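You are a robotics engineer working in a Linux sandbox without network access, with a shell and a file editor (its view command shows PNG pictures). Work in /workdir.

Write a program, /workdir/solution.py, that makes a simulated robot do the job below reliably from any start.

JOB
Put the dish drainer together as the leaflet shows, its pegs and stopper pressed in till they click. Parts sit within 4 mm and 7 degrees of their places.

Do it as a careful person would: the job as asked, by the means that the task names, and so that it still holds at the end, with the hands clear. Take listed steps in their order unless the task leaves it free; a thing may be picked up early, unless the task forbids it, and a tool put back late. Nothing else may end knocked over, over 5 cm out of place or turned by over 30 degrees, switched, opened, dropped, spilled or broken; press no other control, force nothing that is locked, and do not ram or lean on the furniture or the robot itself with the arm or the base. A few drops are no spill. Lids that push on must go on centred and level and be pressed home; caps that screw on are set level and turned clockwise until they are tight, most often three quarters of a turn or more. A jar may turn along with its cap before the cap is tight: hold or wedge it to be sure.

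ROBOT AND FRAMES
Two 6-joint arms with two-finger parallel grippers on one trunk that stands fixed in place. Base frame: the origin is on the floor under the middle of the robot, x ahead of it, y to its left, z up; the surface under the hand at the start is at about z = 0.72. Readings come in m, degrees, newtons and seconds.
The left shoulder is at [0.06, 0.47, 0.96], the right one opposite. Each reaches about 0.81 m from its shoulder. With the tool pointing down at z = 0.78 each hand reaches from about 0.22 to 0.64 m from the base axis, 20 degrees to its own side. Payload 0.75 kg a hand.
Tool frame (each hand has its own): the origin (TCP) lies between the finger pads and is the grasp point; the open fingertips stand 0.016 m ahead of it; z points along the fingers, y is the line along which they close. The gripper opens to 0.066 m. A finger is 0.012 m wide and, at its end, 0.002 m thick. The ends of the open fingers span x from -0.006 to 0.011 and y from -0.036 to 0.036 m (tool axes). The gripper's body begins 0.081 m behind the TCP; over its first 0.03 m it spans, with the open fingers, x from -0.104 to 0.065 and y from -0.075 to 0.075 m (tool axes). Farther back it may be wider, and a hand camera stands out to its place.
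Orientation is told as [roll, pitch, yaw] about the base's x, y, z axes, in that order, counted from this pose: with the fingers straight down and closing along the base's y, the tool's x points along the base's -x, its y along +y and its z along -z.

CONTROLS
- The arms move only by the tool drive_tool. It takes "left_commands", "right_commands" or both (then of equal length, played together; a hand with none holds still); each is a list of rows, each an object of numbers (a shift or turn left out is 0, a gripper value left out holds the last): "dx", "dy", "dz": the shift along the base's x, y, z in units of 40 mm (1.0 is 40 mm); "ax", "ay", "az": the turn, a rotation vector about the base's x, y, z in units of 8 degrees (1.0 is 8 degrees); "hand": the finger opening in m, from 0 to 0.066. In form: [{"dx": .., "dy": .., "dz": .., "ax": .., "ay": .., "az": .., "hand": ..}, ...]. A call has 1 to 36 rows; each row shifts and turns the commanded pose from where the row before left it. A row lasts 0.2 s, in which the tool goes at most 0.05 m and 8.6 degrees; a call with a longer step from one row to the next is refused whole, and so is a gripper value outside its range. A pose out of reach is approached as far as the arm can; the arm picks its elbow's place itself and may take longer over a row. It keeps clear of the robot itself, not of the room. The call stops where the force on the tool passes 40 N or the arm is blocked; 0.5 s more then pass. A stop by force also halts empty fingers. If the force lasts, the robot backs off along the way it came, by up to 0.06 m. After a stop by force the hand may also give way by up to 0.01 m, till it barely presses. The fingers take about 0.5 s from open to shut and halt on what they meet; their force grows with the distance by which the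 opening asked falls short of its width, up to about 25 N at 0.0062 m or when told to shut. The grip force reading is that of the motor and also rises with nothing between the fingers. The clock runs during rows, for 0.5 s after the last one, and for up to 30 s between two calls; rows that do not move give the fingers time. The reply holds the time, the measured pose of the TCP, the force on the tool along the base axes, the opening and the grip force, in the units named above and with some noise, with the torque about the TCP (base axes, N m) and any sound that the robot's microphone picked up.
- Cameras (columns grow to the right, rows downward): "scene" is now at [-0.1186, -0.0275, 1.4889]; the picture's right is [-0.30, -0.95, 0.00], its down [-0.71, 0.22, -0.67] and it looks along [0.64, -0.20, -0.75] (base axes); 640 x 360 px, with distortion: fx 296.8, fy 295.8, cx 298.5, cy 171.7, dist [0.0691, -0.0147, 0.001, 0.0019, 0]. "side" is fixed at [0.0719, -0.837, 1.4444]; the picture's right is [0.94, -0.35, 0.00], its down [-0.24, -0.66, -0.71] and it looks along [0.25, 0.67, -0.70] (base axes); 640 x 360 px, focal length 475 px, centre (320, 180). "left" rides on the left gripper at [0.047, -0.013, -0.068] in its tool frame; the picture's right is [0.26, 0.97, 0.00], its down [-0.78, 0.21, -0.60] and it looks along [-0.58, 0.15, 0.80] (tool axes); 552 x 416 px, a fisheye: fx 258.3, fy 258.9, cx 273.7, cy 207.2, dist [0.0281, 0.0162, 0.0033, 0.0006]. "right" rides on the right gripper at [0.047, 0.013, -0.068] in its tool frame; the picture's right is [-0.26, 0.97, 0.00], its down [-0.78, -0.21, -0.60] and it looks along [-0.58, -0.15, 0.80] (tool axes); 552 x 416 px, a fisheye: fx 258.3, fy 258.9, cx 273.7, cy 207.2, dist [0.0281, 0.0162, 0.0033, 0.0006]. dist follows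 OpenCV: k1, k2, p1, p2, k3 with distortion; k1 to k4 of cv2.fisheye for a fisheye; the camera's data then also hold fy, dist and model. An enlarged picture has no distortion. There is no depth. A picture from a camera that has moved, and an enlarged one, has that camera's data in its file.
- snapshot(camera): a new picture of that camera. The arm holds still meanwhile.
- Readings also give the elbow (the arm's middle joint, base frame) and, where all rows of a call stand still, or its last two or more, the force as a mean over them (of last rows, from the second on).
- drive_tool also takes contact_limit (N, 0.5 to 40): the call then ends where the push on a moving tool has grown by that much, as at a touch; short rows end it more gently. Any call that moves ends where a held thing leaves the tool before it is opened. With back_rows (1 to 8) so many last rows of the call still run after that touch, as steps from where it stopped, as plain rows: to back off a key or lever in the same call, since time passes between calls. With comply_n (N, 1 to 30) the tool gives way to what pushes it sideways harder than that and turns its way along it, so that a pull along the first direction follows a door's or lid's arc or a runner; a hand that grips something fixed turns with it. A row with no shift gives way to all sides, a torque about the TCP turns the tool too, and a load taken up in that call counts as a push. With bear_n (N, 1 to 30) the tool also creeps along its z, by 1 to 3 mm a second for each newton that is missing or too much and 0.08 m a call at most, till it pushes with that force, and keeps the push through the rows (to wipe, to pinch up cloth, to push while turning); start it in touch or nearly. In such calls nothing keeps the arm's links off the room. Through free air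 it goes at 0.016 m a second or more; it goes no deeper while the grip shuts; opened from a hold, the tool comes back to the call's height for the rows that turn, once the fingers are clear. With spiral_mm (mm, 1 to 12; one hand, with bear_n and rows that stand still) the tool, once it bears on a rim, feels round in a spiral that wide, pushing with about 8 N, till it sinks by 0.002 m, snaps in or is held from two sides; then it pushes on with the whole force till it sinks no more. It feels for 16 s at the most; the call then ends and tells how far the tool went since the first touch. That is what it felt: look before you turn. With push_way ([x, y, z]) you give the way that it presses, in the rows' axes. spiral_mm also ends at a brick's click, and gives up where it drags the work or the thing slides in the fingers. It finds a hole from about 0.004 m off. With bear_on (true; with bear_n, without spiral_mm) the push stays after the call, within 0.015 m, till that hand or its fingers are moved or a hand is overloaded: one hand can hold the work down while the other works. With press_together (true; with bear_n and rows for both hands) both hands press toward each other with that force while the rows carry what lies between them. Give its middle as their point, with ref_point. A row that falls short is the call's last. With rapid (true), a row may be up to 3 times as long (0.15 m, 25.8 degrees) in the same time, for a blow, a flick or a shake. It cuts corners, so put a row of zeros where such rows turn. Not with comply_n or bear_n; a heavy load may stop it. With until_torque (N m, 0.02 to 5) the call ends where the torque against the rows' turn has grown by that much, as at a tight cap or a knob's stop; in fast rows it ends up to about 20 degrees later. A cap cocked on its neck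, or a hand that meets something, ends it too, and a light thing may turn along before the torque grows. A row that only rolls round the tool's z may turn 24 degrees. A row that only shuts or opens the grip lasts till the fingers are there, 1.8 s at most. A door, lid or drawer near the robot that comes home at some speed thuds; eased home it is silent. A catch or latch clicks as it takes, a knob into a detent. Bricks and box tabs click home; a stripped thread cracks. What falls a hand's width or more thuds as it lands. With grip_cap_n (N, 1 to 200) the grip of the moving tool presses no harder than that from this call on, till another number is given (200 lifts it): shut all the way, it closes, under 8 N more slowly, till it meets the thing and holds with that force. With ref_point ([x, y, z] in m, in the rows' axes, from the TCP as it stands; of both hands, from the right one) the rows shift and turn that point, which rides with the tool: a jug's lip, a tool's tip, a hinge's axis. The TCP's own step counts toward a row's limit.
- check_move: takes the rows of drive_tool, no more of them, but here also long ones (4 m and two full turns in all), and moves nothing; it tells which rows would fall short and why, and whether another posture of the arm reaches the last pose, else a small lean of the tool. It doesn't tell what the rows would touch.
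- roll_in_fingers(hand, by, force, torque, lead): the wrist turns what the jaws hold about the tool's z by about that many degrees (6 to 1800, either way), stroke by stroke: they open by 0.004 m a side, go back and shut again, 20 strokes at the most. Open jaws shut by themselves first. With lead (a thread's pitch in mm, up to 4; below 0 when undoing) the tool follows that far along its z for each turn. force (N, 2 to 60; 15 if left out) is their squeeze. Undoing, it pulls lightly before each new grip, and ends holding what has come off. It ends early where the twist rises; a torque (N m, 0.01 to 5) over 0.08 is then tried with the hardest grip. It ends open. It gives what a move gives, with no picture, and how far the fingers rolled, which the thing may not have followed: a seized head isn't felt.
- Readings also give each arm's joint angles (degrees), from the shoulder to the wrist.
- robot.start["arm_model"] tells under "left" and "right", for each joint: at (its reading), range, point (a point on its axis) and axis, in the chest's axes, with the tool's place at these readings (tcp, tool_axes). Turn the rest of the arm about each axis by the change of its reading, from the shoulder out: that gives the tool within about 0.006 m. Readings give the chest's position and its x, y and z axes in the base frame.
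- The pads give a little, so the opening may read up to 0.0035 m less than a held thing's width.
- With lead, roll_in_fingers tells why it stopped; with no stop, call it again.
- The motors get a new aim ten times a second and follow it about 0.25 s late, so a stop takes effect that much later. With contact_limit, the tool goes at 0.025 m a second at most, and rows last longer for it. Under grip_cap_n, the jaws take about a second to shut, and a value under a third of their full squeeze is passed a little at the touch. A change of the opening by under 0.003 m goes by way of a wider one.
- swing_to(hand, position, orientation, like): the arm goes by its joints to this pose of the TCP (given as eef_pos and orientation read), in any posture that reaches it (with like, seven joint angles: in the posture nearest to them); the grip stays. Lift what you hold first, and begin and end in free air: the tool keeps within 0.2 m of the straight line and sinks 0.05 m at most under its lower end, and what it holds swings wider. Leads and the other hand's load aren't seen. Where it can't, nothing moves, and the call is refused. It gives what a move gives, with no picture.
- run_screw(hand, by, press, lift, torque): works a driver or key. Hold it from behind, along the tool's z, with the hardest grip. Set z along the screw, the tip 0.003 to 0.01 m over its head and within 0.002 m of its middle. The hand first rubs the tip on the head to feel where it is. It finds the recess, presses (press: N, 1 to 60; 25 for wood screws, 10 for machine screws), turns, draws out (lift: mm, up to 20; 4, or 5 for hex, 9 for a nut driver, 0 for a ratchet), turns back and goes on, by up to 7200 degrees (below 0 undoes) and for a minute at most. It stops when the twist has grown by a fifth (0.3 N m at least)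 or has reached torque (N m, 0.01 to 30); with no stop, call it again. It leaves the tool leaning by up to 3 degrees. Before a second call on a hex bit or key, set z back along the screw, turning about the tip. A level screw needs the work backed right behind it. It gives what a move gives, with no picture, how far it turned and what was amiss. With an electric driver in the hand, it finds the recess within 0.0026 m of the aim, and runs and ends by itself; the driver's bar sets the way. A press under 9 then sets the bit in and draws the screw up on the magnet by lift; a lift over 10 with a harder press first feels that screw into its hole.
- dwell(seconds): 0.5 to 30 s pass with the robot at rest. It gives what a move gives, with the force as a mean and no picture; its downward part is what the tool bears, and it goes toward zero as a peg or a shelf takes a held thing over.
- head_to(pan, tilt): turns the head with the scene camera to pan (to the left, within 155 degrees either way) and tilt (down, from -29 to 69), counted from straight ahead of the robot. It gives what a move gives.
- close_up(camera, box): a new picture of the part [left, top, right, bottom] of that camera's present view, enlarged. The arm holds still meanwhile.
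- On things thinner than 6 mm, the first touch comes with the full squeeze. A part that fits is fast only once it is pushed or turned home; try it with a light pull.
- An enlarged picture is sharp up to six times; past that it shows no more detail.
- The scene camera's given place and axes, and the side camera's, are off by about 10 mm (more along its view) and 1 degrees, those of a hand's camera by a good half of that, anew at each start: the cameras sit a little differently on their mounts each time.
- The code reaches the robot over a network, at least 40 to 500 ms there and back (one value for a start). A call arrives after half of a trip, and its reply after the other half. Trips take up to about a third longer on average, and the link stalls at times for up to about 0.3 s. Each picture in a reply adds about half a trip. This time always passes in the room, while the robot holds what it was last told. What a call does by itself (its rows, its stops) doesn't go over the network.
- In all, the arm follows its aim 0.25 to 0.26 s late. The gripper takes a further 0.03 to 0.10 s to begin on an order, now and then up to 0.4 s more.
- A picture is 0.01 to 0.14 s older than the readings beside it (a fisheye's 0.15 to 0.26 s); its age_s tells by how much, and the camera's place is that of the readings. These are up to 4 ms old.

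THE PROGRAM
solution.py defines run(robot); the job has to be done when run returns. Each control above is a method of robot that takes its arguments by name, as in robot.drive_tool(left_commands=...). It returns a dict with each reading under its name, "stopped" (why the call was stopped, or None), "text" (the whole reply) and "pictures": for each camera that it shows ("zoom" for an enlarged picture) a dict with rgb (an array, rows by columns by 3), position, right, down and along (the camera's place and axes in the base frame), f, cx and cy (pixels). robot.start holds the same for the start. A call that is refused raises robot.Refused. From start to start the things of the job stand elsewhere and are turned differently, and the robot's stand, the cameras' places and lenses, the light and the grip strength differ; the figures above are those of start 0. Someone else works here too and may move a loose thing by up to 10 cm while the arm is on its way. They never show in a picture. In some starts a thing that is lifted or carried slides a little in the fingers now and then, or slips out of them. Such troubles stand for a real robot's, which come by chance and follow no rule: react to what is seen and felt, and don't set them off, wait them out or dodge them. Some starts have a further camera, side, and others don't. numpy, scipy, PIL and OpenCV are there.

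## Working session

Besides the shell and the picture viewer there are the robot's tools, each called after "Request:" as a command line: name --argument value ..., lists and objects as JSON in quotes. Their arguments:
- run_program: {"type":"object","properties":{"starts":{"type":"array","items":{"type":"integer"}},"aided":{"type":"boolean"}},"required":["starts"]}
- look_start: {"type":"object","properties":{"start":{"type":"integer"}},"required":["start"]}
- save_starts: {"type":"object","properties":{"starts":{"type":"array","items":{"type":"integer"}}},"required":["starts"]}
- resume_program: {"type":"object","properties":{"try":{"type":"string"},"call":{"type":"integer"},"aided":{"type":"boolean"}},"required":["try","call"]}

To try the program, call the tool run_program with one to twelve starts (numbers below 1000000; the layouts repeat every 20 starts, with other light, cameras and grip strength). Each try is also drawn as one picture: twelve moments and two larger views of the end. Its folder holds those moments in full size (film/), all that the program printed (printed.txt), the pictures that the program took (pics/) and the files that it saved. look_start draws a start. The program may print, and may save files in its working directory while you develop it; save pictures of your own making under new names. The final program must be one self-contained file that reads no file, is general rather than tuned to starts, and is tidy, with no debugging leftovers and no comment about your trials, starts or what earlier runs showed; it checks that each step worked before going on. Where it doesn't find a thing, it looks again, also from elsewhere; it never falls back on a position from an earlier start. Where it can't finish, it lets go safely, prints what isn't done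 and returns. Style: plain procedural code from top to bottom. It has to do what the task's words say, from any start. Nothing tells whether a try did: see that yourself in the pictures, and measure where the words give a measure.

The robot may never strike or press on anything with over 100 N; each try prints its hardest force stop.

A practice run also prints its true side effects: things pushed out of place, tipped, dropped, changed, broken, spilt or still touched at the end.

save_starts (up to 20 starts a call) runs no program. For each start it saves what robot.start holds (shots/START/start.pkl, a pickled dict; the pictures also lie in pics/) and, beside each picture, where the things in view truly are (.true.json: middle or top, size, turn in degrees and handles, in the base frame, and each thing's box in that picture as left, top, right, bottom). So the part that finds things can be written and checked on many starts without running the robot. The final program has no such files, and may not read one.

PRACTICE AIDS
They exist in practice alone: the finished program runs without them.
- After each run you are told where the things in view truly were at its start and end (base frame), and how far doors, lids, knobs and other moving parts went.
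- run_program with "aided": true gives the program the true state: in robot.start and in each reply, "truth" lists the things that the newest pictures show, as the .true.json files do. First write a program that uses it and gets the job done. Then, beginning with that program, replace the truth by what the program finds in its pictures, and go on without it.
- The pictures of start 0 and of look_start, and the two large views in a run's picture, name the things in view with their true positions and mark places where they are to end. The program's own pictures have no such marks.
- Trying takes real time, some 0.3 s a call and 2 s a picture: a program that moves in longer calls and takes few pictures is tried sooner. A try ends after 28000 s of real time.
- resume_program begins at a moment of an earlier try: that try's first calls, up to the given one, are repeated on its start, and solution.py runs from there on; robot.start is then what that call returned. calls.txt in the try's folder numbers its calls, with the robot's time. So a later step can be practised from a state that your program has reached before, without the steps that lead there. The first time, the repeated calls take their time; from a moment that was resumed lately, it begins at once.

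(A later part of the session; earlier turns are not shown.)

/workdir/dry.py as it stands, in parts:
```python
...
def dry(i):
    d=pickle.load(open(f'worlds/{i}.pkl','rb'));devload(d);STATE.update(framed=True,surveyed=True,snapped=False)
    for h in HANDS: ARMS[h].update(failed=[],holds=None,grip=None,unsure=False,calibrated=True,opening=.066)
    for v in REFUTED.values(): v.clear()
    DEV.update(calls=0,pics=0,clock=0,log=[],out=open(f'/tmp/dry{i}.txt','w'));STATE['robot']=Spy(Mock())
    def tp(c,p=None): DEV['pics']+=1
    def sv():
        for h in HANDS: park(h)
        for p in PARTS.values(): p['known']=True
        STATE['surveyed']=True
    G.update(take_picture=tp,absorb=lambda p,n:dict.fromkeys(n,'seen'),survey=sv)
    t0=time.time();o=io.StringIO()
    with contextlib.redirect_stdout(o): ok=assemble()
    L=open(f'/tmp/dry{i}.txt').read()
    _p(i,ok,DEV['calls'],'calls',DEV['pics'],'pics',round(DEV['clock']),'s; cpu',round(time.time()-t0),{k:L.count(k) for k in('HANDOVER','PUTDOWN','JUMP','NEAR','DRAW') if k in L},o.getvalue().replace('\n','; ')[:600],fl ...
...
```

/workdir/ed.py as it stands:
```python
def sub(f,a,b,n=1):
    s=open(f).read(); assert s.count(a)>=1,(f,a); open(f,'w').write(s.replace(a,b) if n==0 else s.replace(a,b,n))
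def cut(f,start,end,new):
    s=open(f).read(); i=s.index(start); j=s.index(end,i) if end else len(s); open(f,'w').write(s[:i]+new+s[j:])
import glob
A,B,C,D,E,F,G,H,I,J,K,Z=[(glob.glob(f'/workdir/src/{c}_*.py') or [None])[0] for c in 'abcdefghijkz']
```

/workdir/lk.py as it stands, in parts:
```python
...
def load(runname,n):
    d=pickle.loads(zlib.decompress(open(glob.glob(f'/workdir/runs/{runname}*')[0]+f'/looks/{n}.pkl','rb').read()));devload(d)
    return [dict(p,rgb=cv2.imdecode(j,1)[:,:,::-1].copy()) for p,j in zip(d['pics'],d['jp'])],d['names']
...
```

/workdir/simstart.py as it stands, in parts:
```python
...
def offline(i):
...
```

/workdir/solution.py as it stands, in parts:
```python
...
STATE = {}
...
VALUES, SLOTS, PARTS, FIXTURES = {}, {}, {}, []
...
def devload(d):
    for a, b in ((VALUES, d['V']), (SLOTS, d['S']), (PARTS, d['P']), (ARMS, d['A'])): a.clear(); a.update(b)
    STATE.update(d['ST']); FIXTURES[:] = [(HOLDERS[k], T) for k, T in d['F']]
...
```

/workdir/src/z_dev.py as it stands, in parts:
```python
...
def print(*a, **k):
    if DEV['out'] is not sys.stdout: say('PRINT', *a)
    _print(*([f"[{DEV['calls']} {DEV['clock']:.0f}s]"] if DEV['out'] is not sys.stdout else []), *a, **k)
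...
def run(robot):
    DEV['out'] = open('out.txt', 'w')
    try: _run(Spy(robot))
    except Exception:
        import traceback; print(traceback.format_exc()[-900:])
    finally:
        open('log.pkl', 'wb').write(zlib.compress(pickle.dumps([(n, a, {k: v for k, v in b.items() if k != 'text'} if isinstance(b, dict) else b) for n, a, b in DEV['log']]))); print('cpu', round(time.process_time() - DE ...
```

```bash
cd /workdir && python - <<'EOF'
from ed import *
sub('dry.py',"    d=pickle.load(open(f'worlds/{i}.pkl','rb'));devload(d);STATE","""    if os.path.exists(f'worlds/{i}.pkl'): devload(pickle.load(open(f'worlds/{i}.pkl','rb')))
    else: offline(i);PARTS['tray']=dict(kind='tray',known=True,seat=None)
    STATE""")
EOF
(OMP_NUM_THREADS=1 python dry.py 4 5 6 11  > o1.txt 2>&1 & OMP_NUM_THREADS=1 python dry.py 13 15 17 18 > o2.txt 2>&1; wait); cat o1.txt o2.txt; cat src/*.py > solution.py; python -m pyflakes solution.py 2>/dev/null | head
```

```text
4 True 229 calls 309 pics 800 s; cpu 45 {'HANDOVER': 2} 
5 True 224 calls 309 pics 774 s; cpu 54 {'HANDOVER': 2} 
6 True 223 calls 309 pics 768 s; cpu 33 {'HANDOVER': 2} 
11 True 222 calls 302 pics 768 s; cpu 31 {'HANDOVER': 1} 
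13 True 223 calls 302 pics 763 s; cpu 33 {'HANDOVER': 1} 
15 True 220 calls 302 pics 754 s; cpu 30 {'HANDOVER': 1} 
17 True 224 calls 302 pics 770 s; cpu 25 {'HANDOVER': 1} 
18 True 227 calls 309 pics 778 s; cpu 52 {'HANDOVER': 2} 
```

Request:
run_program --starts '[220,221,222,223,227,228,229,230,232,234,236,239]' --aided true

```text
start 220: the program ran to its end; ended at 1622 s after 767 calls; force stops 0; side effects: none; picture: runs/018_start220/film.png
truly, at the start (base frame, m): bamboo rail middle [0.255, 0.155, 0.742], turned -96.0 degrees; bamboo rail middle [0.522, -0.369, 0.742], turned 3.0 degrees; plate hoop middle [0.352, 0.2, 0.779], turned -90.0 degrees; plate hoop middle [0.39, 0.2, 0.779], turned -90.0 degrees; plate hoop middle [0.428, 0.2, 0.779], turned -90.0 degrees; plate hoop middle [0.466, 0.2, 0.779], turned -90.0 degrees; plate hoop middle [0.504, 0.2, 0.779], turned -90.0 degrees; plate hoop middle [0.542, 0.2, 0.779], turned -90.0 degrees; cutlery cup middle [0.431, -0.511, 0.773], turned 48.0 degrees; cup divider middle [0.385, -0.325, 0.786], turned -90.0 degrees; glass peg middle [0.52, -0.425, 0.792], turned -90.0 degrees; glass peg middle [0.46, -0.425, 0.792], turned -90.0 degrees; glass peg middle [0.4, -0.425, 0.792], turned -90.0 degrees; drain stopper middle [0.32, -0.511, 0.734], turned -139.0 degrees; drainer base middle [0.435, -0.08, 0.742], turned -90.0 degrees; oak work board middle [0.395, -0.08, 0.735], turned -90.0 degrees
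truly, at the end (base frame, m): bamboo rail middle [0.357, -0.04, 0.747], turned -90.0 degrees; bamboo rail middle [0.457, -0.04, 0.747], turned -90.0 degrees; plate hoop middle [0.407, -0.122, 0.784], turned 180.0 degrees; plate hoop middle [0.407, -0.057, 0.784], turned 0.0 degrees; plate hoop middle [0.408, -0.024, 0.784], turned 0.0 degrees; plate hoop middle [0.408, 0.011, 0.784], turned 0.0 degrees; plate hoop middle [0.407, -0.091, 0.784], turned 0.0 degrees; plate hoop middle [0.406, 0.047, 0.784], turned 0.0 degrees; cutlery cup middle [0.471, -0.196, 0.782], turned 90.0 degrees; cup divider middle [0.471, -0.197, 0.795], turned -90.0 degrees; glass peg middle [0.513, -0.04, 0.797], turned -45.0 degrees; glass peg middle [0.513, 0.04, 0.797], turned -14.0 degrees; glass peg middle [0.513, -0.12, 0.797], turned -48.0 degrees; drain stopper middle [0.366, -0.196, 0.751], turned -109.0 degrees
[296 647s] Trouble: the hoop 5 does not find its way in
[355 794s] Trouble: the hoop 5 does not find its way in
[767 1616s] The dish drainer is put together.
[767 1616s] cpu 211

start 221: the program ran to its end; ended at 3202 s after 1222 calls; force stops 0; side effects: none; picture: runs/018_start221/film.png
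truly, at the start (base frame, m): bamboo rail middle [0.32, 0.155, 0.742], turned -87.0 degrees; bamboo rail middle [0.32, -0.115, 0.742], turned -92.0 degrees; plate hoop middle [0.402, 0.3, 0.779], turned -90.0 degrees; plate hoop middle [0.44, 0.3, 0.779], turned -90.0 degrees; plate hoop middle [0.478, 0.3, 0.779], turned -90.0 degrees; plate hoop middle [0.516, 0.3, 0.779], turned -90.0 degrees; plate hoop middle [0.554, 0.3, 0.779], turned -90.0 degrees; plate hoop middle [0.592, 0.3, 0.779], turned -90.0 degrees; cutlery cup middle [0.518, -0.239, 0.777], turned -61.0 degrees; cup divider middle [0.435, -0.225, 0.786], turned -90.0 degrees; glass peg middle [0.57, -0.325, 0.792], turned -90.0 degrees; glass peg middle [0.51, -0.325, 0.792], turned -90.0 degrees; glass peg middle [0.45, -0.325, 0.792], turned -90.0 degrees; drain stopper middle [0.285, -0.345, 0.744], turned 24.0 degrees; drainer base middle [0.485, 0.02, 0.742], turned -90.0 degrees; oak work board middle [0.445, 0.02, 0.735], turned -90.0 degrees
truly, at the end (base frame, m): bamboo rail middle [0.407, 0.06, 0.747], turned -90.0 degrees; bamboo rail middle [0.507, 0.06, 0.747], turned -90.0 degrees; plate hoop middle [0.457, 0.009, 0.784], turned 0.0 degrees; plate hoop middle [0.457, 0.045, 0.784], turned 0.0 degrees; plate hoop middle [0.456, -0.025, 0.784], turned 0.0 degrees; plate hoop middle [0.457, 0.074, 0.784], turned 0.0 degrees; plate hoop middle [0.457, 0.111, 0.784], turned 0.0 degrees; plate hoop middle [0.457, 0.145, 0.784], turned 0.0 degrees; cutlery cup middle [0.52, -0.096, 0.782], turned -90.0 degrees; cup divider middle [0.52, -0.097, 0.795], turned -90.0 degrees; glass peg middle [0.563, 0.06, 0.797], turned -86.0 degrees; glass peg middle [0.628, 0.165, 0.727], turned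 174.0 degrees; glass peg middle [0.562, 0.141, 0.797], turned -95.0 degrees; drain stopper middle [0.415, -0.096, 0.751], turned 23.0 degrees
[572 1132s] Trouble: the left arm was stopped: stopped in row 8 (left hand): the held thing left the tool; the commanded pose is now the measured one
[575 1138s] Trouble: 0.0661 is not a number from 0 to 0.066
[577 1142s] Trouble: 0.0661 is not a number from 0 to 0.066
[738 1636s] Trouble: the peg 1 does not find its way in
[844 1982s] Trouble: no hand can take a peg
[926 2297s] Trouble: no hand can take a peg
[1007 2604s] Trouble: no hand can take a peg
[1088 2909s] Trouble: no hand can take a peg
[1091 2925s] GAVE UP ('peg', 0)
[1220 3197s] Not done: peg 1
[1220 3197s] cpu 779

start 222: the program ran to its end; ended at 1500 s after 649 calls; force stops 0; side effects: none; picture: runs/018_start222/film.png
truly, at the start (base frame, m): bamboo rail middle [0.37, 0.105, 0.742], turned -87.0 degrees; bamboo rail middle [0.37, -0.165, 0.742], turned -92.0 degrees; plate hoop middle [0.452, 0.25, 0.779], turned -90.0 degrees; plate hoop middle [0.49, 0.25, 0.779], turned -90.0 degrees; plate hoop middle [0.528, 0.25, 0.779], turned -90.0 degrees; plate hoop middle [0.566, 0.25, 0.779], turned -90.0 degrees; plate hoop middle [0.604, 0.25, 0.779], turned -90.0 degrees; plate hoop middle [0.642, 0.25, 0.779], turned -90.0 degrees; cutlery cup middle [0.418, -0.363, 0.777], turned -149.0 degrees; cup divider middle [0.485, -0.275, 0.786], turned -90.0 degrees; glass peg middle [0.62, -0.375, 0.792], turned -90.0 degrees; glass peg middle [0.56, -0.375, 0.792], turned -90.0 degrees; glass peg middle [0.5, -0.375, 0.792], turned -90.0 degrees; drain stopper middle [0.675, -0.336, 0.736], turned -41.0 degrees; oak work board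 middle [0.495, -0.03, 0.735], turned -90.0 degrees; drainer base middle [0.535, -0.03, 0.742], turned -90.0 degrees
truly, at the end (base frame, m): bamboo rail middle [0.458, 0.01, 0.747], turned 90.0 degrees; bamboo rail middle [0.558, 0.01, 0.747], turned -90.0 degrees; plate hoop middle [0.405, 0.095, 0.748], turned -82.0 degrees; plate hoop middle [0.508, -0.008, 0.784], turned 0.0 degrees; plate hoop middle [0.508, -0.043, 0.784], turned 0.0 degrees; plate hoop middle [0.508, 0.059, 0.784], turned 180.0 degrees; plate hoop middle [0.508, 0.029, 0.784], turned 180.0 degrees; plate hoop middle [0.5, 0.083, 0.8], turned -169.0 degrees; cutlery cup middle [0.418, -0.363, 0.777], turned -149.0 degrees; cup divider middle [0.485, -0.275, 0.786], turned -90.0 degrees; glass peg middle [0.62, -0.375, 0.792], turned -90.0 degrees; glass peg middle [0.56, -0.375, 0.792], turned -90.0 degrees; glass peg middle [0.5, -0.375, 0.792], turned -90.0 degrees; drain stopper middle [0.465, -0.146, 0.751], turned 24.0 degrees
[33 84s] Trouble: no hand can take a stopper
[261 568s] Trouble: the hoop 3 has slipped in the left hand
[264 587s] Trouble: the left hand cannot bring the hoop 3 to its seat
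[264 587s] Trouble: the left hand cannot bring the hoop 3 to its seat
[264 587s] Trouble: the left hand cannot bring the hoop 3 to its seat
[264 587s] GAVE UP ('hoop', 0)
[278 654s] Trouble: the hoop 3 is not where it was
[575 1288s] Trouble: the hoop 1 does not find its way in
[595 1340s] Trouble: the hoop 1 has slipped in the left hand
[597 1344s] Trouble: 0.0662 is not a number from 0 to 0.066
[599 1349s] Trouble: 0.0662 is not a number from 0 to 0.066
[614 1363s] Trouble: no hand can take a hoop
[616 1402s] Trouble: 0.0662 is not a number from 0 to 0.066
[618 1406s] Trouble: 0.0662 is not a number from 0 to 0.066
[638 1472s] Trouble: no hand can take a hoop
[640 1488s] Trouble: 0.0662 is not a number from 0 to 0.066
[642 1493s] Trouble: 0.0662 is not a number from 0 to 0.066
[642 1493s] GAVE UP ('hoop', 5)
[643 1500s] Not done: hoop 1, hoop 6, peg 2, peg 3, peg 1, cup 1, divider 1
[643 1500s] cpu 503

start 223: the program ran to its end; ended at 3742 s after 1325 calls; force stops 0; side effects: none; picture: runs/018_start223/film.png
truly, at the start (base frame, m): bamboo rail middle [0.301, 0.187, 0.732], turned 90.0 degrees; bamboo rail middle [0.397, -0.328, 0.741], turned 118.0 degrees; plate hoop middle [0.452, 0.35, 0.779], turned -90.0 degrees; plate hoop middle [0.49, 0.35, 0.779], turned -90.0 degrees; plate hoop middle [0.528, 0.35, 0.779], turned -90.0 degrees; plate hoop middle [0.566, 0.35, 0.779], turned -90.0 degrees; plate hoop middle [0.604, 0.35, 0.779], turned -90.0 degrees; plate hoop middle [0.642, 0.35, 0.779], turned -90.0 degrees; cutlery cup middle [0.632, -0.371, 0.773], turned 48.0 degrees; cup divider middle [0.485, -0.175, 0.786], turned -90.0 degrees; glass peg middle [0.62, -0.275, 0.792], turned -90.0 degrees; glass peg middle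 [0.56, -0.275, 0.792], turned -90.0 degrees; glass peg middle [0.5, -0.275, 0.792], turned -90.0 degrees; drain stopper middle [0.524, -0.229, 0.744], turned -12.0 degrees
truly, at the end (base frame, m): bamboo rail middle [0.458, 0.108, 0.747], turned -90.0 degrees; bamboo rail middle [0.558, 0.108, 0.747], turned -90.0 degrees; plate hoop middle [0.489, 0.059, 0.798], turned 27.0 degrees; plate hoop middle [0.509, 0.125, 0.784], turned 0.0 degrees; plate hoop middle [0.507, 0.021, 0.784], turned 0.0 degrees; plate hoop middle [0.508, 0.057, 0.784], turned 0.0 degrees; plate hoop middle [0.508, 0.159, 0.784], turned 0.0 degrees; plate hoop middle [0.508, 0.191, 0.784], turned 0.0 degrees; cutlery cup middle [0.397, -0.394, 0.767], turned 43.0 degrees; cup divider middle [0.485, -0.175, 0.786], turned -90.0 degrees; glass peg middle [0.614, 0.028, 0.797], turned -114.0 degrees; glass peg middle [0.614, 0.188, 0.797], turned 16.0 degrees; glass peg middle [0.614, 0.108, 0.797], turned 11.0 degrees; drain stopper middle [0.466, -0.048, 0.751], turned 153.0 degrees
[138 352s] Trouble: the rail 1 does not find its way in
[198 590s] Trouble: the rail 2 is not where it was
[198 590s] Trouble: 0.0661 is not a number from 0 to 0.066
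[198 590s] Trouble: 0.0661 is not a number from 0 to 0.066
[218 686s] Trouble: the rail 2 is not where it was
[218 686s] Trouble: 0.0661 is not a number from 0 to 0.066
[218 686s] Trouble: 0.0661 is not a number from 0 to 0.066
[513 1540s] Trouble: the hoop 4 does not find its way in
[549 1644s] Trouble: the left arm cannot reach there
[554 1678s] Trouble: the left arm was stopped: stopped in row 17 (left hand): the held thing left the tool; the commanded pose is now the measured one
[557 1684s] Trouble: 0.0662 is not a number from 0 to 0.066
[559 1690s] Trouble: 0.0662 is not a number from 0 to 0.066
[627 1857s] Trouble: the hoop 2 does not sit well
[629 1874s] GAVE UP ('hoop', 2)
[972 2734s] Trouble: the peg 1 does not find its way in
[1029 2910s] Trouble: the peg 1 does not find its way in
[1171 3304s] Trouble: the cup 1 does not find its way in
[1215 3431s] Trouble: the cup 1 does not find its way in
[1264 3575s] Trouble: the cup 1 does not find its way in
[1307 3700s] Trouble: the cup 1 does not find its way in
[1309 3709s] GAVE UP ('cup', 0)
[1319 3741s] Not done: hoop 3, cup 1, divider 1
[1319 3741s] cpu 923

start 227: the program ran to its end; ended at 2438 s after 957 calls; force stops 0; side effects: none; picture: runs/018_start227/film.png
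truly, at the start (base frame, m): bamboo rail middle [0.32, 0.055, 0.742], turned -87.0 degrees; bamboo rail middle [0.266, -0.241, 0.739], turned -101.0 degrees; plate hoop middle [0.402, 0.2, 0.779], turned -90.0 degrees; plate hoop middle [0.44, 0.2, 0.779], turned -90.0 degrees; plate hoop middle [0.478, 0.2, 0.779], turned -90.0 degrees; plate hoop middle [0.516, 0.2, 0.779], turned -90.0 degrees; plate hoop middle [0.554, 0.2, 0.779], turned -90.0 degrees; plate hoop middle [0.592, 0.2, 0.779], turned -90.0 degrees; cutlery cup middle [0.379, -0.453, 0.777], turned -155.0 degrees; cup divider middle [0.435, -0.325, 0.786], turned -90.0 degrees; glass peg middle [0.57, -0.425, 0.792], turned -90.0 degrees; glass peg middle [0.51, -0.425, 0.792], turned -90.0 degrees; glass peg middle [0.45, -0.425, 0.792], turned -90.0 degrees; drain stopper middle [0.245, -0.438, 0.732], turned -59.0 degrees; drainer base middle [0.485, -0.08, 0.742], turned -90.0 degrees; oak work board middle [0.445, -0.08, 0.735], turned -90.0 degrees
truly, at the end (base frame, m): bamboo rail middle [0.413, -0.042, 0.747], turned -91.0 degrees; bamboo rail middle [0.513, -0.043, 0.747], turned 89.0 degrees; plate hoop middle [0.288, 0.074, 0.732], turned -81.0 degrees; plate hoop middle [0.462, -0.096, 0.784], turned 179.0 degrees; plate hoop middle [0.434, -0.047, 0.749], turned -13.0 degrees; plate hoop middle [0.486, -0.019, 0.75], turned -2.0 degrees; plate hoop middle [0.598, 0.186, 0.774], turned -135.0 degrees; plate hoop middle [0.63, 0.191, 0.774], turned -122.0 degrees; cutlery cup middle [0.38, -0.454, 0.777], turned -157.0 degrees; cup divider middle [0.437, -0.326, 0.786], turned -91.0 degrees; glass peg middle [0.571, -0.428, 0.792], turned -91.0 degrees; glass peg middle [0.511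, -0.428, 0.792], turned -91.0 degrees; glass peg middle [0.451, -0.427, 0.792], turned -91.0 degrees; drain stopper middle [0.417, -0.197, 0.751], turned -120.0 degrees
truly, parts that move: door lever turns from 0 (shut) to 40 (open) degrees: -0 at the start, -0 to -0 on the way, -0 at the end
[127 334s] Trouble: no stopper gets to its seat
[234 518s] Trouble: the right arm was stopped: stopped in row 9 (right hand): the held thing left the tool; the commanded pose is now the measured one
[371 794s] Trouble: the hoop 3 does not find its way in
[414 885s] Trouble: the hoop 3 does not find its way in
[460 990s] Trouble: the hoop 3 does not find its way in
[505 1098s] Trouble: the hoop 3 does not find its way in
[507 1107s] GAVE UP ('hoop', 0)
[515 1124s] Trouble: the hoop 3 is not where it was
[547 1198s] Trouble: the left hand has missed the hoop 5
[614 1357s] Trouble: the hoop 6 does not find its way in
[750 1679s] Trouble: the hoop 5 is not where it was
[846 1924s] Trouble: the hoop 4 is not where it was
[874 2005s] Trouble: the hoop 2 is not where it was
[951 2415s] Trouble: the hoop 1 is not where it was
[957 2438s] GAVE UP ('hoop', 2)
[957 2438s] Not done: hoop 1, hoop 3, hoop 4, hoop 5, hoop 6, peg 2, peg 3, peg 1, cup 1, divider 1
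[957 2438s] cpu 783

start 228: the program ran to its end; ended at 1132 s after 451 calls; force stops 0; side effects: none; picture: runs/018_start228/film.png
truly, at the start (base frame, m): bamboo rail middle [0.318, -0.06, 0.742], turned 81.0 degrees; bamboo rail middle [0.392, -0.421, 0.732], turned -9.0 degrees; plate hoop middle [0.402, 0.3, 0.779], turned -90.0 degrees; plate hoop middle [0.44, 0.3, 0.779], turned -90.0 degrees; plate hoop middle [0.478, 0.3, 0.779], turned -90.0 degrees; plate hoop middle [0.516, 0.3, 0.779], turned -90.0 degrees; plate hoop middle [0.554, 0.3, 0.779], turned -90.0 degrees; plate hoop middle [0.592, 0.3, 0.779], turned -90.0 degrees; cutlery cup middle [0.339, -0.319, 0.777], turned 92.0 degrees; cup divider middle [0.435, -0.225, 0.786], turned -90.0 degrees; glass peg middle [0.57, -0.325, 0.792], turned -90.0 degrees; glass peg middle [0.51, -0.325, 0.792], turned -90.0 degrees; glass peg middle [0.45, -0.325, 0.792], turned -90.0 degrees; drain stopper middle [0.556, -0.383, 0.737], turned -5.0 degrees; oak work board middle [0.445, 0.02, 0.735], turned -90.0 degrees; drainer base middle [0.485, 0.02, 0.742], turned -90.0 degrees
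truly, at the end (base frame, m): bamboo rail middle [0.366, -0.002, 0.747], turned 84.0 degrees; bamboo rail middle [0.502, -0.486, 0.732], turned -144.0 degrees; plate hoop middle [0.387, 0.239, 0.779], turned -96.0 degrees; plate hoop middle [0.425, 0.235, 0.779], turned -96.0 degrees; plate hoop middle [0.463, 0.231, 0.779], turned -96.0 degrees; plate hoop middle [0.5, 0.227, 0.779], turned -96.0 degrees; plate hoop middle [0.538, 0.223, 0.779], turned -96.0 degrees; plate hoop middle [0.576, 0.219, 0.779], turned -96.0 degrees; cutlery cup middle [0.259, -0.369, 0.777], turned 86.0 degrees; cup divider middle [0.36, -0.286, 0.786], turned -96.0 degrees; glass peg middle [0.484, -0.404, 0.792], turned -105.0 degrees; glass peg middle [0.426, -0.394, 0.792], turned -88.0 degrees; glass peg middle [0.367, -0.387, 0.792], turned -106.0 degrees; drain stopper middle [0.357, -0.158, 0.751], turned 130.0 degrees
[201 475s] Trouble: the rail 2 does not find its way in
[254 624s] Trouble: the rail 2 does not find its way in
[310 769s] Trouble: the rail 2 does not find its way in
[359 887s] Trouble: the rail 2 does not find its way in
[361 896s] GAVE UP ('rail', 1)
[388 972s] Trouble: the right hand has missed the peg 3
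[407 1023s] Trouble: the right hand has missed the peg 1
[438 1091s] Trouble: the right hand has missed the peg 1
[446 1109s] Trouble: the peg 3 is not where it was
[451 1132s] GAVE UP ('peg', 1)
[451 1132s] Not done: rail 2, hoop 1, hoop 2, hoop 3, hoop 4, hoop 5, hoop 6, peg 2, peg 3, peg 1, cup 1, divider 1
[451 1132s] cpu 158

start 229: the program ran to its end; ended at 1574 s after 697 calls; force stops 0; side effects: none; picture: runs/018_start229/film.png
truly, at the start (base frame, m): bamboo rail middle [0.306, 0.162, 0.742], turned -114.0 degrees; bamboo rail middle [0.269, -0.087, 0.74], turned -102.0 degrees; plate hoop middle [0.402, 0.3, 0.779], turned -90.0 degrees; plate hoop middle [0.44, 0.3, 0.779], turned -90.0 degrees; plate hoop middle [0.478, 0.3, 0.779], turned -90.0 degrees; plate hoop middle [0.516, 0.3, 0.779], turned -90.0 degrees; plate hoop middle [0.554, 0.3, 0.779], turned -90.0 degrees; plate hoop middle [0.592, 0.3, 0.779], turned -90.0 degrees; cutlery cup middle [0.545, -0.215, 0.777], turned -90.0 degrees; cup divider middle [0.435, -0.225, 0.786], turned -90.0 degrees; glass peg middle [0.57, -0.325, 0.792], turned -90.0 degrees; glass peg middle [0.51, -0.325, 0.792], turned -90.0 degrees; glass peg middle [0.45, -0.325, 0.792], turned -90.0 degrees; drain stopper middle [0.355, -0.353, 0.744], turned -158.0 degrees; oak work board middle [0.445, 0.02, 0.735], turned -90.0 degrees; drainer base middle [0.485, 0.02, 0.742], turned -90.0 degrees
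truly, at the end (base frame, m): bamboo rail middle [0.407, 0.06, 0.747], turned -90.0 degrees; bamboo rail middle [0.507, 0.06, 0.747], turned -90.0 degrees; plate hoop middle [0.457, 0.041, 0.784], turned 0.0 degrees; plate hoop middle [0.457, 0.075, 0.784], turned 0.0 degrees; plate hoop middle [0.457, 0.109, 0.784], turned 0.0 degrees; plate hoop middle [0.457, -0.028, 0.784], turned 0.0 degrees; plate hoop middle [0.457, 0.009, 0.784], turned 0.0 degrees; plate hoop middle [0.457, 0.145, 0.784], turned 0.0 degrees; cutlery cup middle [0.565, -0.223, 0.777], turned -83.0 degrees; cup divider middle [0.435, -0.225, 0.786], turned -90.0 degrees; glass peg middle [0.563, 0.06, 0.798], turned -87.0 degrees; glass peg middle [0.562, 0.14, 0.797], turned -176.0 degrees; glass peg middle [0.446, -0.328, 0.792], turned -83.0 degrees; drain stopper middle [0.415, -0.096, 0.751], turned -172.0 degrees
[565 1247s] Trouble: the right arm cannot reach there
[585 1299s] Trouble: the right hand has missed the peg 1
[601 1337s] Trouble: the right hand has missed the peg 1
[619 1381s] Trouble: the right hand has missed the peg 1
[622 1393s] GAVE UP ('peg', 0)
[632 1413s] Trouble: the cup 1 is not where it was
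[656 1470s] Trouble: the cup 1 is not where it was
[674 1491s] Trouble: no hand can take a cup
[691 1531s] Trouble: no hand can take a cup
[697 1574s] GAVE UP ('cup', 0)
[697 1574s] Not done: peg 1, cup 1, divider 1
[697 1574s] cpu 257

start 230: the program ran to its end; ended at 2323 s after 1219 calls; force stops 0; side effects: drainer hoop5 on the floor; picture: runs/018_start230/film.png
truly, at the start (base frame, m): bamboo rail middle [0.344, 0.1, 0.742], turned 65.0 degrees; bamboo rail middle [0.342, -0.195, 0.742], turned 91.0 degrees; plate hoop middle [0.452, 0.3, 0.779], turned -90.0 degrees; plate hoop middle [0.49, 0.3, 0.779], turned -90.0 degrees; plate hoop middle [0.528, 0.3, 0.779], turned -90.0 degrees; plate hoop middle [0.566, 0.3, 0.779], turned -90.0 degrees; plate hoop middle [0.604, 0.3, 0.779], turned -90.0 degrees; plate hoop middle [0.642, 0.3, 0.779], turned -90.0 degrees; cutlery cup middle [0.523, -0.404, 0.773], turned 72.0 degrees; cup divider middle [0.485, -0.225, 0.786], turned -90.0 degrees; glass peg middle [0.62, -0.325, 0.792], turned -90.0 degrees; glass peg middle [0.56, -0.325, 0.792], turned -90.0 degrees; glass peg middle [0.5, -0.325, 0.792], turned -90.0 degrees; drain stopper middle [0.296, -0.337, 0.732], turned -108.0 degrees; oak work board middle [0.495, 0.02, 0.735], turned -90.0 degrees; drainer base middle [0.535, 0.02, 0.742], turned -90.0 degrees
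truly, at the end (base frame, m): bamboo rail middle [0.457, 0.054, 0.747], turned 90.0 degrees; bamboo rail middle [0.557, 0.054, 0.747], turned 90.0 degrees; plate hoop middle [0.508, -0.03, 0.784], turned -180.0 degrees; plate hoop middle [0.508, 0.001, 0.784], turned 0.0 degrees; plate hoop middle [0.507, 0.035, 0.784], turned -180.0 degrees; plate hoop middle [0.507, 0.072, 0.784], turned 0.0 degrees; plate hoop middle [0.506, 0.103, 0.784], turned -180.0 degrees; plate hoop middle [-0.127, 0.424, 0.002], turned -98.0 degrees; cutlery cup middle [0.523, -0.407, 0.773], turned 74.0 degrees; cup divider middle [0.485, -0.226, 0.786], turned -90.0 degrees; glass peg middle [0.364, -0.113, 0.737], turned 153.0 degrees; glass peg middle [0.622, 0.222, 0.736], turned -73.0 degrees; glass peg middle [0.613, 0.055, 0.797], turned 108.0 degrees; drain stopper middle [0.466, -0.102, 0.751], turned -41.0 degrees
[278 517s] Trouble: the hoop 5 does not find its way in
[700 1349s] Trouble: the left arm cannot reach there
[794 1575s] Trouble: the peg 3 is not where it was
[796 1590s] Trouble: 0.0662 is not a number from 0 to 0.066
[798 1594s] Trouble: 0.0662 is not a number from 0 to 0.066
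[895 1839s] Trouble: the peg 2 does not find its way in
[950 1969s] Trouble: the peg 2 does not find its way in
[952 1979s] GAVE UP ('peg', 2)
[1027 2075s] Trouble: the peg 2 does not find its way in
[1081 2123s] Trouble: the peg 2 does not find its way in
[1135 2173s] Trouble: the peg 2 does not find its way in
[1193 2239s] Trouble: the peg 2 does not find its way in
[1194 2246s] GAVE UP ('peg', 0)
[1209 2303s] Trouble: the peg 2 is not where it was
[1211 2310s] Trouble: 0.0662 is not a number from 0 to 0.066
[1213 2314s] Trouble: 0.0662 is not a number from 0 to 0.066
[1215 2323s] Not done: peg 3, peg 1, cup 1, divider 1
[1215 2323s] cpu 415

start 232: the program ran to its end; ended at 1166 s after 455 calls; force stops 0; side effects: none; picture: runs/018_start232/film.png
truly, at the start (base frame, m): bamboo rail middle [0.383, 0.138, 0.742], turned -99.0 degrees; bamboo rail middle [0.396, -0.268, 0.742], turned 78.0 degrees; plate hoop middle [0.502, 0.3, 0.779], turned -90.0 degrees; plate hoop middle [0.54, 0.3, 0.779], turned -90.0 degrees; plate hoop middle [0.578, 0.3, 0.779], turned -90.0 degrees; plate hoop middle [0.616, 0.3, 0.779], turned -90.0 degrees; plate hoop middle [0.654, 0.3, 0.779], turned -90.0 degrees; plate hoop middle [0.692, 0.3, 0.779], turned -90.0 degrees; cutlery cup middle [0.768, -0.284, 0.767], turned 43.0 degrees; cup divider middle [0.535, -0.225, 0.786], turned -90.0 degrees; glass peg middle [0.67, -0.325, 0.792], turned -90.0 degrees; glass peg middle [0.61, -0.325, 0.792], turned -90.0 degrees; glass peg middle [0.55, -0.325, 0.792], turned -90.0 degrees; drain stopper middle [0.695, -0.391, 0.736], turned 105.0 degrees; oak work board middle [0.545, 0.02, 0.735], turned -90.0 degrees; drainer base middle [0.585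, 0.02, 0.742], turned -90.0 degrees
truly, at the end (base frame, m): bamboo rail middle [0.48, 0.068, 0.747], turned 90.0 degrees; bamboo rail middle [0.58, 0.068, 0.747], turned 91.0 degrees; plate hoop middle [0.549, 0.439, 0.729], turned 22.0 degrees; plate hoop middle [0.599, 0.531, 0.722], turned 0.0 degrees; plate hoop middle [0.571, 0.302, 0.779], turned -89.0 degrees; plate hoop middle [0.609, 0.303, 0.779], turned -89.0 degrees; plate hoop middle [0.647, 0.303, 0.779], turned -89.0 degrees; plate hoop middle [0.685, 0.304, 0.779], turned -89.0 degrees; cutlery cup middle [0.768, -0.284, 0.767], turned 43.0 degrees; cup divider middle [0.533, -0.223, 0.786], turned -89.0 degrees; glass peg middle [0.669, -0.322, 0.792], turned -90.0 degrees; glass peg middle [0.609, -0.322, 0.792], turned -89.0 degrees; glass peg middle [0.549, -0.323, 0.792], turned -89.0 degrees; drain stopper middle [0.49, -0.088, 0.751], turned 127.0 degrees
[244 572s] Trouble: the rail 1 does not find its way in
[326 762s] Trouble: the left arm cannot reach there
[328 779s] Trouble: the left hand cannot bring the hoop 5 to its seat
[328 779s] Trouble: the left hand cannot bring the hoop 5 to its seat
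[328 779s] Trouble: the left hand cannot bring the hoop 5 to its seat
[328 779s] GAVE UP ('hoop', 0)
[337 812s] Trouble: the hoop 5 is not where it was
[415 1038s] Trouble: the hoop 1 does not find its way in
[439 1103s] Trouble: the left arm cannot reach there
[441 1119s] Trouble: the left hand cannot bring the hoop 1 to its seat
[441 1119s] Trouble: the left hand cannot bring the hoop 1 to its seat
[441 1119s] GAVE UP ('hoop', 1)
[450 1149s] Trouble: the hoop 1 is not where it was
[455 1165s] Not done: hoop 1, hoop 2, hoop 3, hoop 4, hoop 5, hoop 6, peg 2, peg 3, peg 1, cup 1, divider 1
[455 1165s] cpu 265

start 234: the program ran to its end; ended at 1759 s after 922 calls; force stops 0; side effects: none; picture: runs/018_start234/film.png
truly, at the start (base frame, m): bamboo rail middle [0.42, 0.105, 0.742], turned -87.0 degrees; bamboo rail middle [0.361, -0.274, 0.732], turned -93.0 degrees; plate hoop middle [0.502, 0.25, 0.779], turned -90.0 degrees; plate hoop middle [0.54, 0.25, 0.779], turned -90.0 degrees; plate hoop middle [0.578, 0.25, 0.779], turned -90.0 degrees; plate hoop middle [0.616, 0.25, 0.779], turned -90.0 degrees; plate hoop middle [0.654, 0.25, 0.779], turned -90.0 degrees; plate hoop middle [0.692, 0.25, 0.779], turned -90.0 degrees; cutlery cup middle [0.574, -0.473, 0.767], turned -125.0 degrees; cup divider middle [0.535, -0.275, 0.786], turned -90.0 degrees; glass peg middle [0.67, -0.375, 0.792], turned -90.0 degrees; glass peg middle [0.61, -0.375, 0.792], turned -90.0 degrees; glass peg middle [0.55, -0.375, 0.792], turned -90.0 degrees; drain stopper middle [0.495, -0.369, 0.744], turned -105.0 degrees; oak work board middle [0.545, -0.03, 0.735], turned -90.0 degrees; drainer base middle [0.585, -0.03, 0.742], turned -90.0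 degrees
truly, at the end (base frame, m): bamboo rail middle [0.475, 0.014, 0.747], turned -88.0 degrees; bamboo rail middle [0.385, 0.436, 0.732], turned 41.0 degrees; plate hoop middle [0.504, 0.25, 0.779], turned -90.0 degrees; plate hoop middle [0.542, 0.25, 0.779], turned -90.0 degrees; plate hoop middle [0.58, 0.25, 0.779], turned -90.0 degrees; plate hoop middle [0.618, 0.25, 0.779], turned -90.0 degrees; plate hoop middle [0.656, 0.25, 0.779], turned -90.0 degrees; plate hoop middle [0.694, 0.25, 0.779], turned -90.0 degrees; cutlery cup middle [0.595, -0.139, 0.782], turned -88.0 degrees; cup divider middle [0.595, -0.139, 0.795], turned -88.0 degrees; glass peg middle [0.634, -0.061, 0.797], turned -92.0 degrees; glass peg middle [0.628, 0.1, 0.798], turned 65.0 degrees; glass peg middle [0.631, 0.019, 0.797], turned 6.0 degrees; drain stopper middle [0.489, -0.142, 0.751], turned -102.0 degrees
[84 180s] Trouble: the stopper 1 does not find its way in
[278 536s] Trouble: no rail gets to its seat
[369 699s] Trouble: no rail gets to its seat
[454 845s] Trouble: no rail gets to its seat
[546 1016s] Trouble: no rail gets to its seat
[547 1022s] GAVE UP ('rail', 1)
[799 1519s] Trouble: the cup 1 does not find its way in
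[843 1616s] Trouble: the cup 1 does not find its way in
[922 1758s] Not done: rail 2, hoop 1, hoop 2, hoop 3, hoop 4, hoop 5, hoop 6
[922 1758s] cpu 239

start 236: the program ran to its end; ended at 2716 s after 928 calls; force stops 0; side effects: none; picture: runs/018_start236/film.png
truly, at the start (base frame, m): bamboo rail middle [0.244, 0.279, 0.742], turned 91.0 degrees; bamboo rail middle [0.27, -0.065, 0.742], turned -92.0 degrees; plate hoop middle [0.352, 0.35, 0.779], turned -90.0 degrees; plate hoop middle [0.39, 0.35, 0.779], turned -90.0 degrees; plate hoop middle [0.428, 0.35, 0.779], turned -90.0 degrees; plate hoop middle [0.466, 0.35, 0.779], turned -90.0 degrees; plate hoop middle [0.504, 0.35, 0.779], turned -90.0 degrees; plate hoop middle [0.542, 0.35, 0.779], turned -90.0 degrees; cutlery cup middle [0.421, -0.369, 0.772], turned -65.0 degrees; cup divider middle [0.385, -0.175, 0.786], turned -90.0 degrees; glass peg middle [0.52, -0.275, 0.792], turned -90.0 degrees; glass peg middle [0.46, -0.275, 0.792], turned -90.0 degrees; glass peg middle [0.4, -0.275, 0.792], turned -90.0 degrees; drain stopper middle [0.29, -0.333, 0.737], turned 95.0 degrees; drainer base middle [0.435, 0.07, 0.742], turned -90.0 degrees; oak work board middle [0.395, 0.07, 0.735], turned -90.0 degrees
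truly, at the end (base frame, m): bamboo rail middle [0.454, 0.113, 0.747], turned 90.0 degrees; bamboo rail middle [0.354, 0.111, 0.747], turned -90.0 degrees; plate hoop middle [0.404, 0.027, 0.784], turned -179.0 degrees; plate hoop middle [0.396, 0.22, 0.761], turned 1.0 degrees; plate hoop middle [0.291, 0.557, 0.722], turned 23.0 degrees; plate hoop middle [0.467, 0.35, 0.779], turned -90.0 degrees; plate hoop middle [0.505, 0.35, 0.779], turned -90.0 degrees; plate hoop middle [0.543, 0.35, 0.779], turned -90.0 degrees; cutlery cup middle [0.421, -0.369, 0.772], turned -66.0 degrees; cup divider middle [0.385, -0.175, 0.786], turned -90.0 degrees; glass peg middle [0.52, -0.275, 0.792], turned -90.0 degrees; glass peg middle [0.46, -0.275, 0.792], turned -90.0 degrees; glass peg middle [0.4, -0.275, 0.792], turned -90.0 degrees; drain stopper middle [0.363, -0.044, 0.751], turned -179.0 degrees
[92 234s] Trouble: the stopper 1 does not find its way in
[299 702s] Trouble: the hoop 4 does not find its way in
[407 967s] Trouble: the hoop 3 does not find its way in
[462 1115s] Trouble: the hoop 3 does not find its way in
[517 1262s] Trouble: the hoop 3 does not find its way in
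[572 1411s] Trouble: the hoop 3 does not find its way in
[574 1421s] GAVE UP ('hoop', 1)
[582 1438s] Trouble: the hoop 3 is not where it was
[744 2169s] Trouble: the hoop 5 does not find its way in
[800 2331s] Trouble: the hoop 5 does not find its way in
[856 2497s] Trouble: the hoop 5 does not find its way in
[912 2662s] Trouble: the hoop 5 does not find its way in
[914 2674s] GAVE UP ('hoop', 2)
[923 2700s] Trouble: the hoop 5 is not where it was
[928 2716s] Not done: hoop 2, hoop 3, hoop 4, hoop 5, hoop 6, peg 2, peg 3, peg 1, cup 1, divider 1
[928 2716s] cpu 510

start 239: the program ran to its end; ended at 1673 s after 649 calls; force stops 0; side effects: none; picture: runs/018_start239/film.png
truly, at the start (base frame, m): bamboo rail middle [0.241, 0.33, 0.742], turned -91.0 degrees; bamboo rail middle [0.258, -0.126, 0.742], turned 108.0 degrees; plate hoop middle [0.352, 0.35, 0.779], turned -90.0 degrees; plate hoop middle [0.39, 0.35, 0.779], turned -90.0 degrees; plate hoop middle [0.428, 0.35, 0.779], turned -90.0 degrees; plate hoop middle [0.466, 0.35, 0.779], turned -90.0 degrees; plate hoop middle [0.504, 0.35, 0.779], turned -90.0 degrees; plate hoop middle [0.542, 0.35, 0.779], turned -90.0 degrees; cutlery cup middle [0.597, -0.302, 0.767], turned 161.0 degrees; cup divider middle [0.385, -0.175, 0.786], turned -90.0 degrees; glass peg middle [0.52, -0.275, 0.792], turned -90.0 degrees; glass peg middle [0.46, -0.275, 0.792], turned -90.0 degrees; glass peg middle [0.4, -0.275, 0.792], turned -90.0 degrees; drain stopper middle [0.445, -0.156, 0.744], turned 128.0 degrees; drainer base middle [0.435, 0.07, 0.742], turned -90.0 degrees; oak work board middle [0.395, 0.07, 0.735], turned -90.0 degrees
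truly, at the end (base frame, m): bamboo rail middle [0.241, 0.33, 0.742], turned -91.0 degrees; bamboo rail middle [0.457, 0.11, 0.747], turned -90.0 degrees; plate hoop middle [0.354, 0.35, 0.779], turned -90.0 degrees; plate hoop middle [0.392, 0.35, 0.779], turned -90.0 degrees; plate hoop middle [0.43, 0.35, 0.779], turned -90.0 degrees; plate hoop middle [0.468, 0.35, 0.779], turned -90.0 degrees; plate hoop middle [0.506, 0.35, 0.779], turned -90.0 degrees; plate hoop middle [0.544, 0.35, 0.779], turned -90.0 degrees; cutlery cup middle [0.597, -0.302, 0.767], turned 161.0 degrees; cup divider middle [0.385, -0.175, 0.786], turned -90.0 degrees; glass peg middle [0.568, 0.088, 0.727], turned 179.0 degrees; glass peg middle [0.513, 0.11, 0.797], turned -23.0 degrees; glass peg middle [0.513, 0.191, 0.797], turned -21.0 degrees; drain stopper middle [0.365, -0.046, 0.751], turned 9.0 degrees
[126 284s] Trouble: the rail 2 does not find its way in
[177 404s] Trouble: the rail 2 does not find its way in
[231 542s] Trouble: the rail 2 does not find its way in
[282 676s] Trouble: the rail 2 does not find its way in
[284 686s] GAVE UP ('rail', 0)
[393 931s] Trouble: the peg 3 has slipped in the right hand
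[525 1238s] Trouble: no hand can take a peg
[545 1259s] Trouble: no hand can take a peg
[545 1259s] Trouble: 0.0663 is not a number from 0 to 0.066
[545 1259s] Trouble: 0.0663 is not a number from 0 to 0.066
[559 1259s] Trouble: no hand can take a peg
[559 1259s] Trouble: 0.0663 is not a number from 0 to 0.066
[559 1259s] Trouble: 0.0663 is not a number from 0 to 0.066
[643 1658s] Trouble: no hand can take a peg
[645 1673s] GAVE UP ('peg', 0)
[645 1673s] Not done: rail 1, hoop 1, hoop 2, hoop 3, hoop 4, hoop 5, hoop 6, peg 1, cup 1, divider 1
[645 1673s] cpu 333
```

```bash
cd /workdir; awk 'NR%25==1{print $1,$4,$(NF-1),$NF}' /tmp/mon.txt | tr '\n' ';'; pkill -f "seq 1 400"; echo
cat > ins.py <<'EOF'
import sys,glob,re
for f in sorted(glob.glob(f'runs/{sys.argv[1]}*/out.txt')):
    s=f.split('start')[1][:3]+': '
    for l in open(f):
        if 'INSERT' in l: w=l.split();s+=f' {w[3][0].upper()}{w[4][:2]}';
        elif ' PECK ' in l: s+='|'
        elif ' peck ' in l and 'tilt' in l: s+='.'
        elif 'SEATED' in l: s+='+'
        elif 'Trouble' in l and 'not a number' not in l: s+='!'
        elif 'HANDOVER' in l: s+=' HO'
        elif 'PUTDOWN' in l: s+=' PD'
    print(re.sub(r'\.+',lambda m:str(len(m[0])),s))
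EOF
python ins.py 018
```

```text
21:08:59 354 1 1.14;21:15:22 3105 49 9.63;21:21:40 2492 49 1.50;21:27:56 2541 49 0.95;21:34:14 2601 49 2.16;21:40:31 2616 49 1.39;21:46:48 2628 49 1.93;21:53:05 2527 46 1.42;21:59:23 2396 41 1.67;22:05:40 2264 38 2.26;22:11:57 1595 26 0.88;22:18:14 1493 21 1.22;22:24:31 1509 21 1.29;22:30:48 1258 18 0.64;22:37:04 1090 13 0.61;22:43:21 949 10 0.33;
220:  Rst2|+ Lra1|+ Rra4|1|+ Lho4|2|+ Lho3|+ Lho4|1|2|3|3|4|! Lho3|4|4|4|4|3|! Lho1|2|+ Lho4|1|4|+ Lho4|+ Lho4|+ Rpe3|+ Rpe2|3|4|+ Rpe4|1|1|+ Rcu2|+ Rdi2|+
221:  Rst2|2|3|1|3|2|+ Lra2|1|+ Lra2|3|3|1|1|2|+ Lho2|+ Lho2|+ Lho4|2|3|3|1|+ Lho4|+ Lho3|+ Lho3|+ Rpe4|+ HO Lpe2|! HO Lpe4|4|4|1|4|4|! Lpe1|+!!!! Rcu4|4|4|4|+ Rdi4|3|+
222: ! PD Rst1|3|+ Lra4|+ Lra3|4|3|1|3|+ Lho!!!! PD! Lho4|1|+ Lho1|1|4|4|4|1|+ Lho2|+ Lho4|1|+ Lho4|2|3|2|2|4|! Lho3|1|1!!!
223:  Rst1|+ Lra1|3|1|1|2|4|! Lra3|+!! PD Lra4|+ Lho4|+ Lho4|4|1|+ Lho4|4|4|4|4|4|! Lho4|4|4|1! Lho! Lho4|! Lho1|+ Lho3|+ Lho2|+ HO Lpe1|1|4|+ HO Lpe3|+ Rpe4|1|1|1|1|1|! Rpe4|4|4|4|4|4|! Rpe4|4|4|4|4|4|+ Rcu2|3|1|1|2|1|! Rcu3|3|1|1|1|4|! Rcu4|1|4|1|4|4|! Rcu1|1|1|3|3|3|! PD
227:  PD PD PD PD! Rst2|1|+ Rra2|2|+ Rra! Rra4|2|1|1|+ Lho4|2|1|2|2|4|! Lho1|1|1|4|1|4|! Lho4|4|1|1|1|4|! Lho4|2|2|1|4|1|! PD!! Lho4|3|4|1|4|4|! Lho4|4|3|1|4|4|+ Lho4|4|4|! Lho4|4|4|!!!
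228:  Rst1|1|1|2|1|+ Lra2|+ Rra4|2|4|2|4|4|! Rra4|4|4|4|2|4|! Rra4|3|4|4|4|3|! Rra4|1|1|1|4|4|! PD!!!!
229:  Rst1|4|1|1|3|+ Lra1|4|+ Lra1|1|1|2|4|+ Lho2|1|+ Lho3|+ Lho3|+ Lho3|+ Lho2|+ Lho2|3|+ Rpe4|1|+ HO Lpe4|+!!!!!!!!
230:  HO Lst2|+ Lra4|+ Lra3|1|+ Lho2|4|+ Lho4|4|4|4|1|2|! Lho2|2|1|3|1|3|+ Lho4|4|4|1|1|4|+ Lho4|+ Lho3|+ Lho4|+ HO Lpe3|+ HO Lpe4|4|4|4|4|4! Lpe4|4|4|4|4|4|! HO Lpe4|4|4|2|4|4|! Lpe4|4|4|4|4|4|! PD Lpe4|4|3||||! Lpe||||||! Lpe||||||! Lpe||||||! PD!
232:  Rst2|+ Lra2|4|3|3|4|1|+ PD Lra2|4|4|2|4|2|! Lra4|4|+ Lho4|!!!! PD! Lho4|4|2|4|4|1|! Lho1|4|1!!! PD!
234:  Rst1|1|3|4|2|1|! Rst4|1|+ Lra2|4|2|1|+ PD PD PD PD! PD PD PD PD! PD PD PD PD! PD PD PD PD! Rpe4|+ HO Lpe4|1|3|+ Rpe4|2|1|2|2|2|+ Rcu2|4|3|1|4|1|! Rcu4|1|1|1|2|4|! Rcu3|+ Rdi4|+
236:  Rst1|1|2|1|3|2|! Rst2|+ Lra3|4|2|2|+ Lra4|3|+ Lho4|4|4|4|4|4|! Lho4|4|+ Lho4|4|4|4|4|4|! Lho4|4|4|4|4|4|! Lho4|4|4|4|4|4|! Lho4|4|4|4|4|4|! PD! Lho4|4|4|4|4|4|! Lho4|4|4|4|4|4|! Lho4|4|4|4|4|4|! Lho4|4|4|4|4|4|! PD!
239:  Rst1|+ Rra3|1|1|4|4|4|! Rra3|2|3|4|1|4|! Rra3|4|4|4|4|4|! Rra2|4|4|4|2|4|! PD Lra4|1|2|+ Rpe4|! Rpe3|4|+ HO Lpe3|+!!!!
```

```bash
cd /workdir && seg(){ awk -v a=$2 -v b=$3 '{n=substr($1,2)+0} n>=a&&n<=b' runs/018_start$1/out.txt | grep -E "PECK|held|INSERT|push|Trouble|HEARD${4:+|$4}" | sed 's/ [0-9]*s\]//; s/  */ /g' | cut -c1-110; }; declare -f seg > seg.sh; seg 234 30 100; echo; seg 236 40 92 | grep PECK; echo; seg 229 30 90 | grep PECK
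```

```text
[43 held 
[43 INSERT right stopper 1 z [ 0.07 0.07 -1. ] q [ 35. 51. 66. 3. 56. -23.]
[48 held [ 2.7 -0. 22.3] tilt [1.3 0.7]
[52 held [0.1 0.1 9.8] tilt [ 0.2 -0. ]
[53 PECK [1.6 0.5 6.8] tilt [-0.1 -0.1]
[57 held [ 0.4 -0.5 10.9] tilt [0.3 0.1]
[58 PECK [1.2 0.4 6.2] tilt [ 0. -0.1]
[62 held [ 2.3 0.1 12.2] tilt [0.2 0.3]
[65 PECK [-0.8 -0.1 5.5] tilt [-0. 0.]
[69 held [-0.3 -0.7 12.2] tilt [-0. 0.4]
[73 PECK [0.5 0.1 5.4] tilt [-0.2 -0.1]
[77 held [ 2. -0.1 10.3] tilt [ 0.3 -0.7]
[79 PECK [3.2 1.7 8.6] tilt [-0.5 -0.1]
[83 held [ 1.2 -0.3 12.5] tilt [-0.3 0.6]
[84 PECK [0.2 0.5 5.7] tilt [-0.2 0.1]
[84 PRINT Trouble: the stopper 1 does not find its way in
[86 INSERT right stopper 1 z [ 0.13 0. -0.99] q [37. 51. 67. -4. 54. 28.]
[91 held [ 0.8 1.4 23.4] tilt [0.4 1. ]
[95 held [-0.9 -0.3 9.4] tilt [ 0.2 -0.1]
[99 PECK [0.9 1.1 5.9] tilt [-0.2 -0.2]

[54 PECK [ 0.8 -0.2 4.8] tilt [-0.2 -0. ]
[62 PECK [ 0.1 -0.6 3.8] tilt [-0.1 -0.1]
[71 PECK [0.2 0.8 4.8] tilt [-0.1 -0. ]
[79 PECK [0.1 1. 5.3] tilt [-0.2 -0.1]
[86 PECK [1. 0.4 6.3] tilt [-0.2 0.1]
[92 PECK [0.4 0.8 5.1] tilt [-0.3 -0.2]

[53 PECK [-0.1 -0.5 5.1] tilt [ 0.1 -0. ]
[61 PECK [0.7 0.6 6.3] tilt [-0.2 -0.2]
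[66 PECK [1.1 0.9 5.8] tilt [-0.2 -0.3]
[71 PECK [0. 0.6 5.2] tilt [-0.2 -0.2]
[78 PECK [-0.2 -0. 3.3] tilt [-0.1 -0.1]
```

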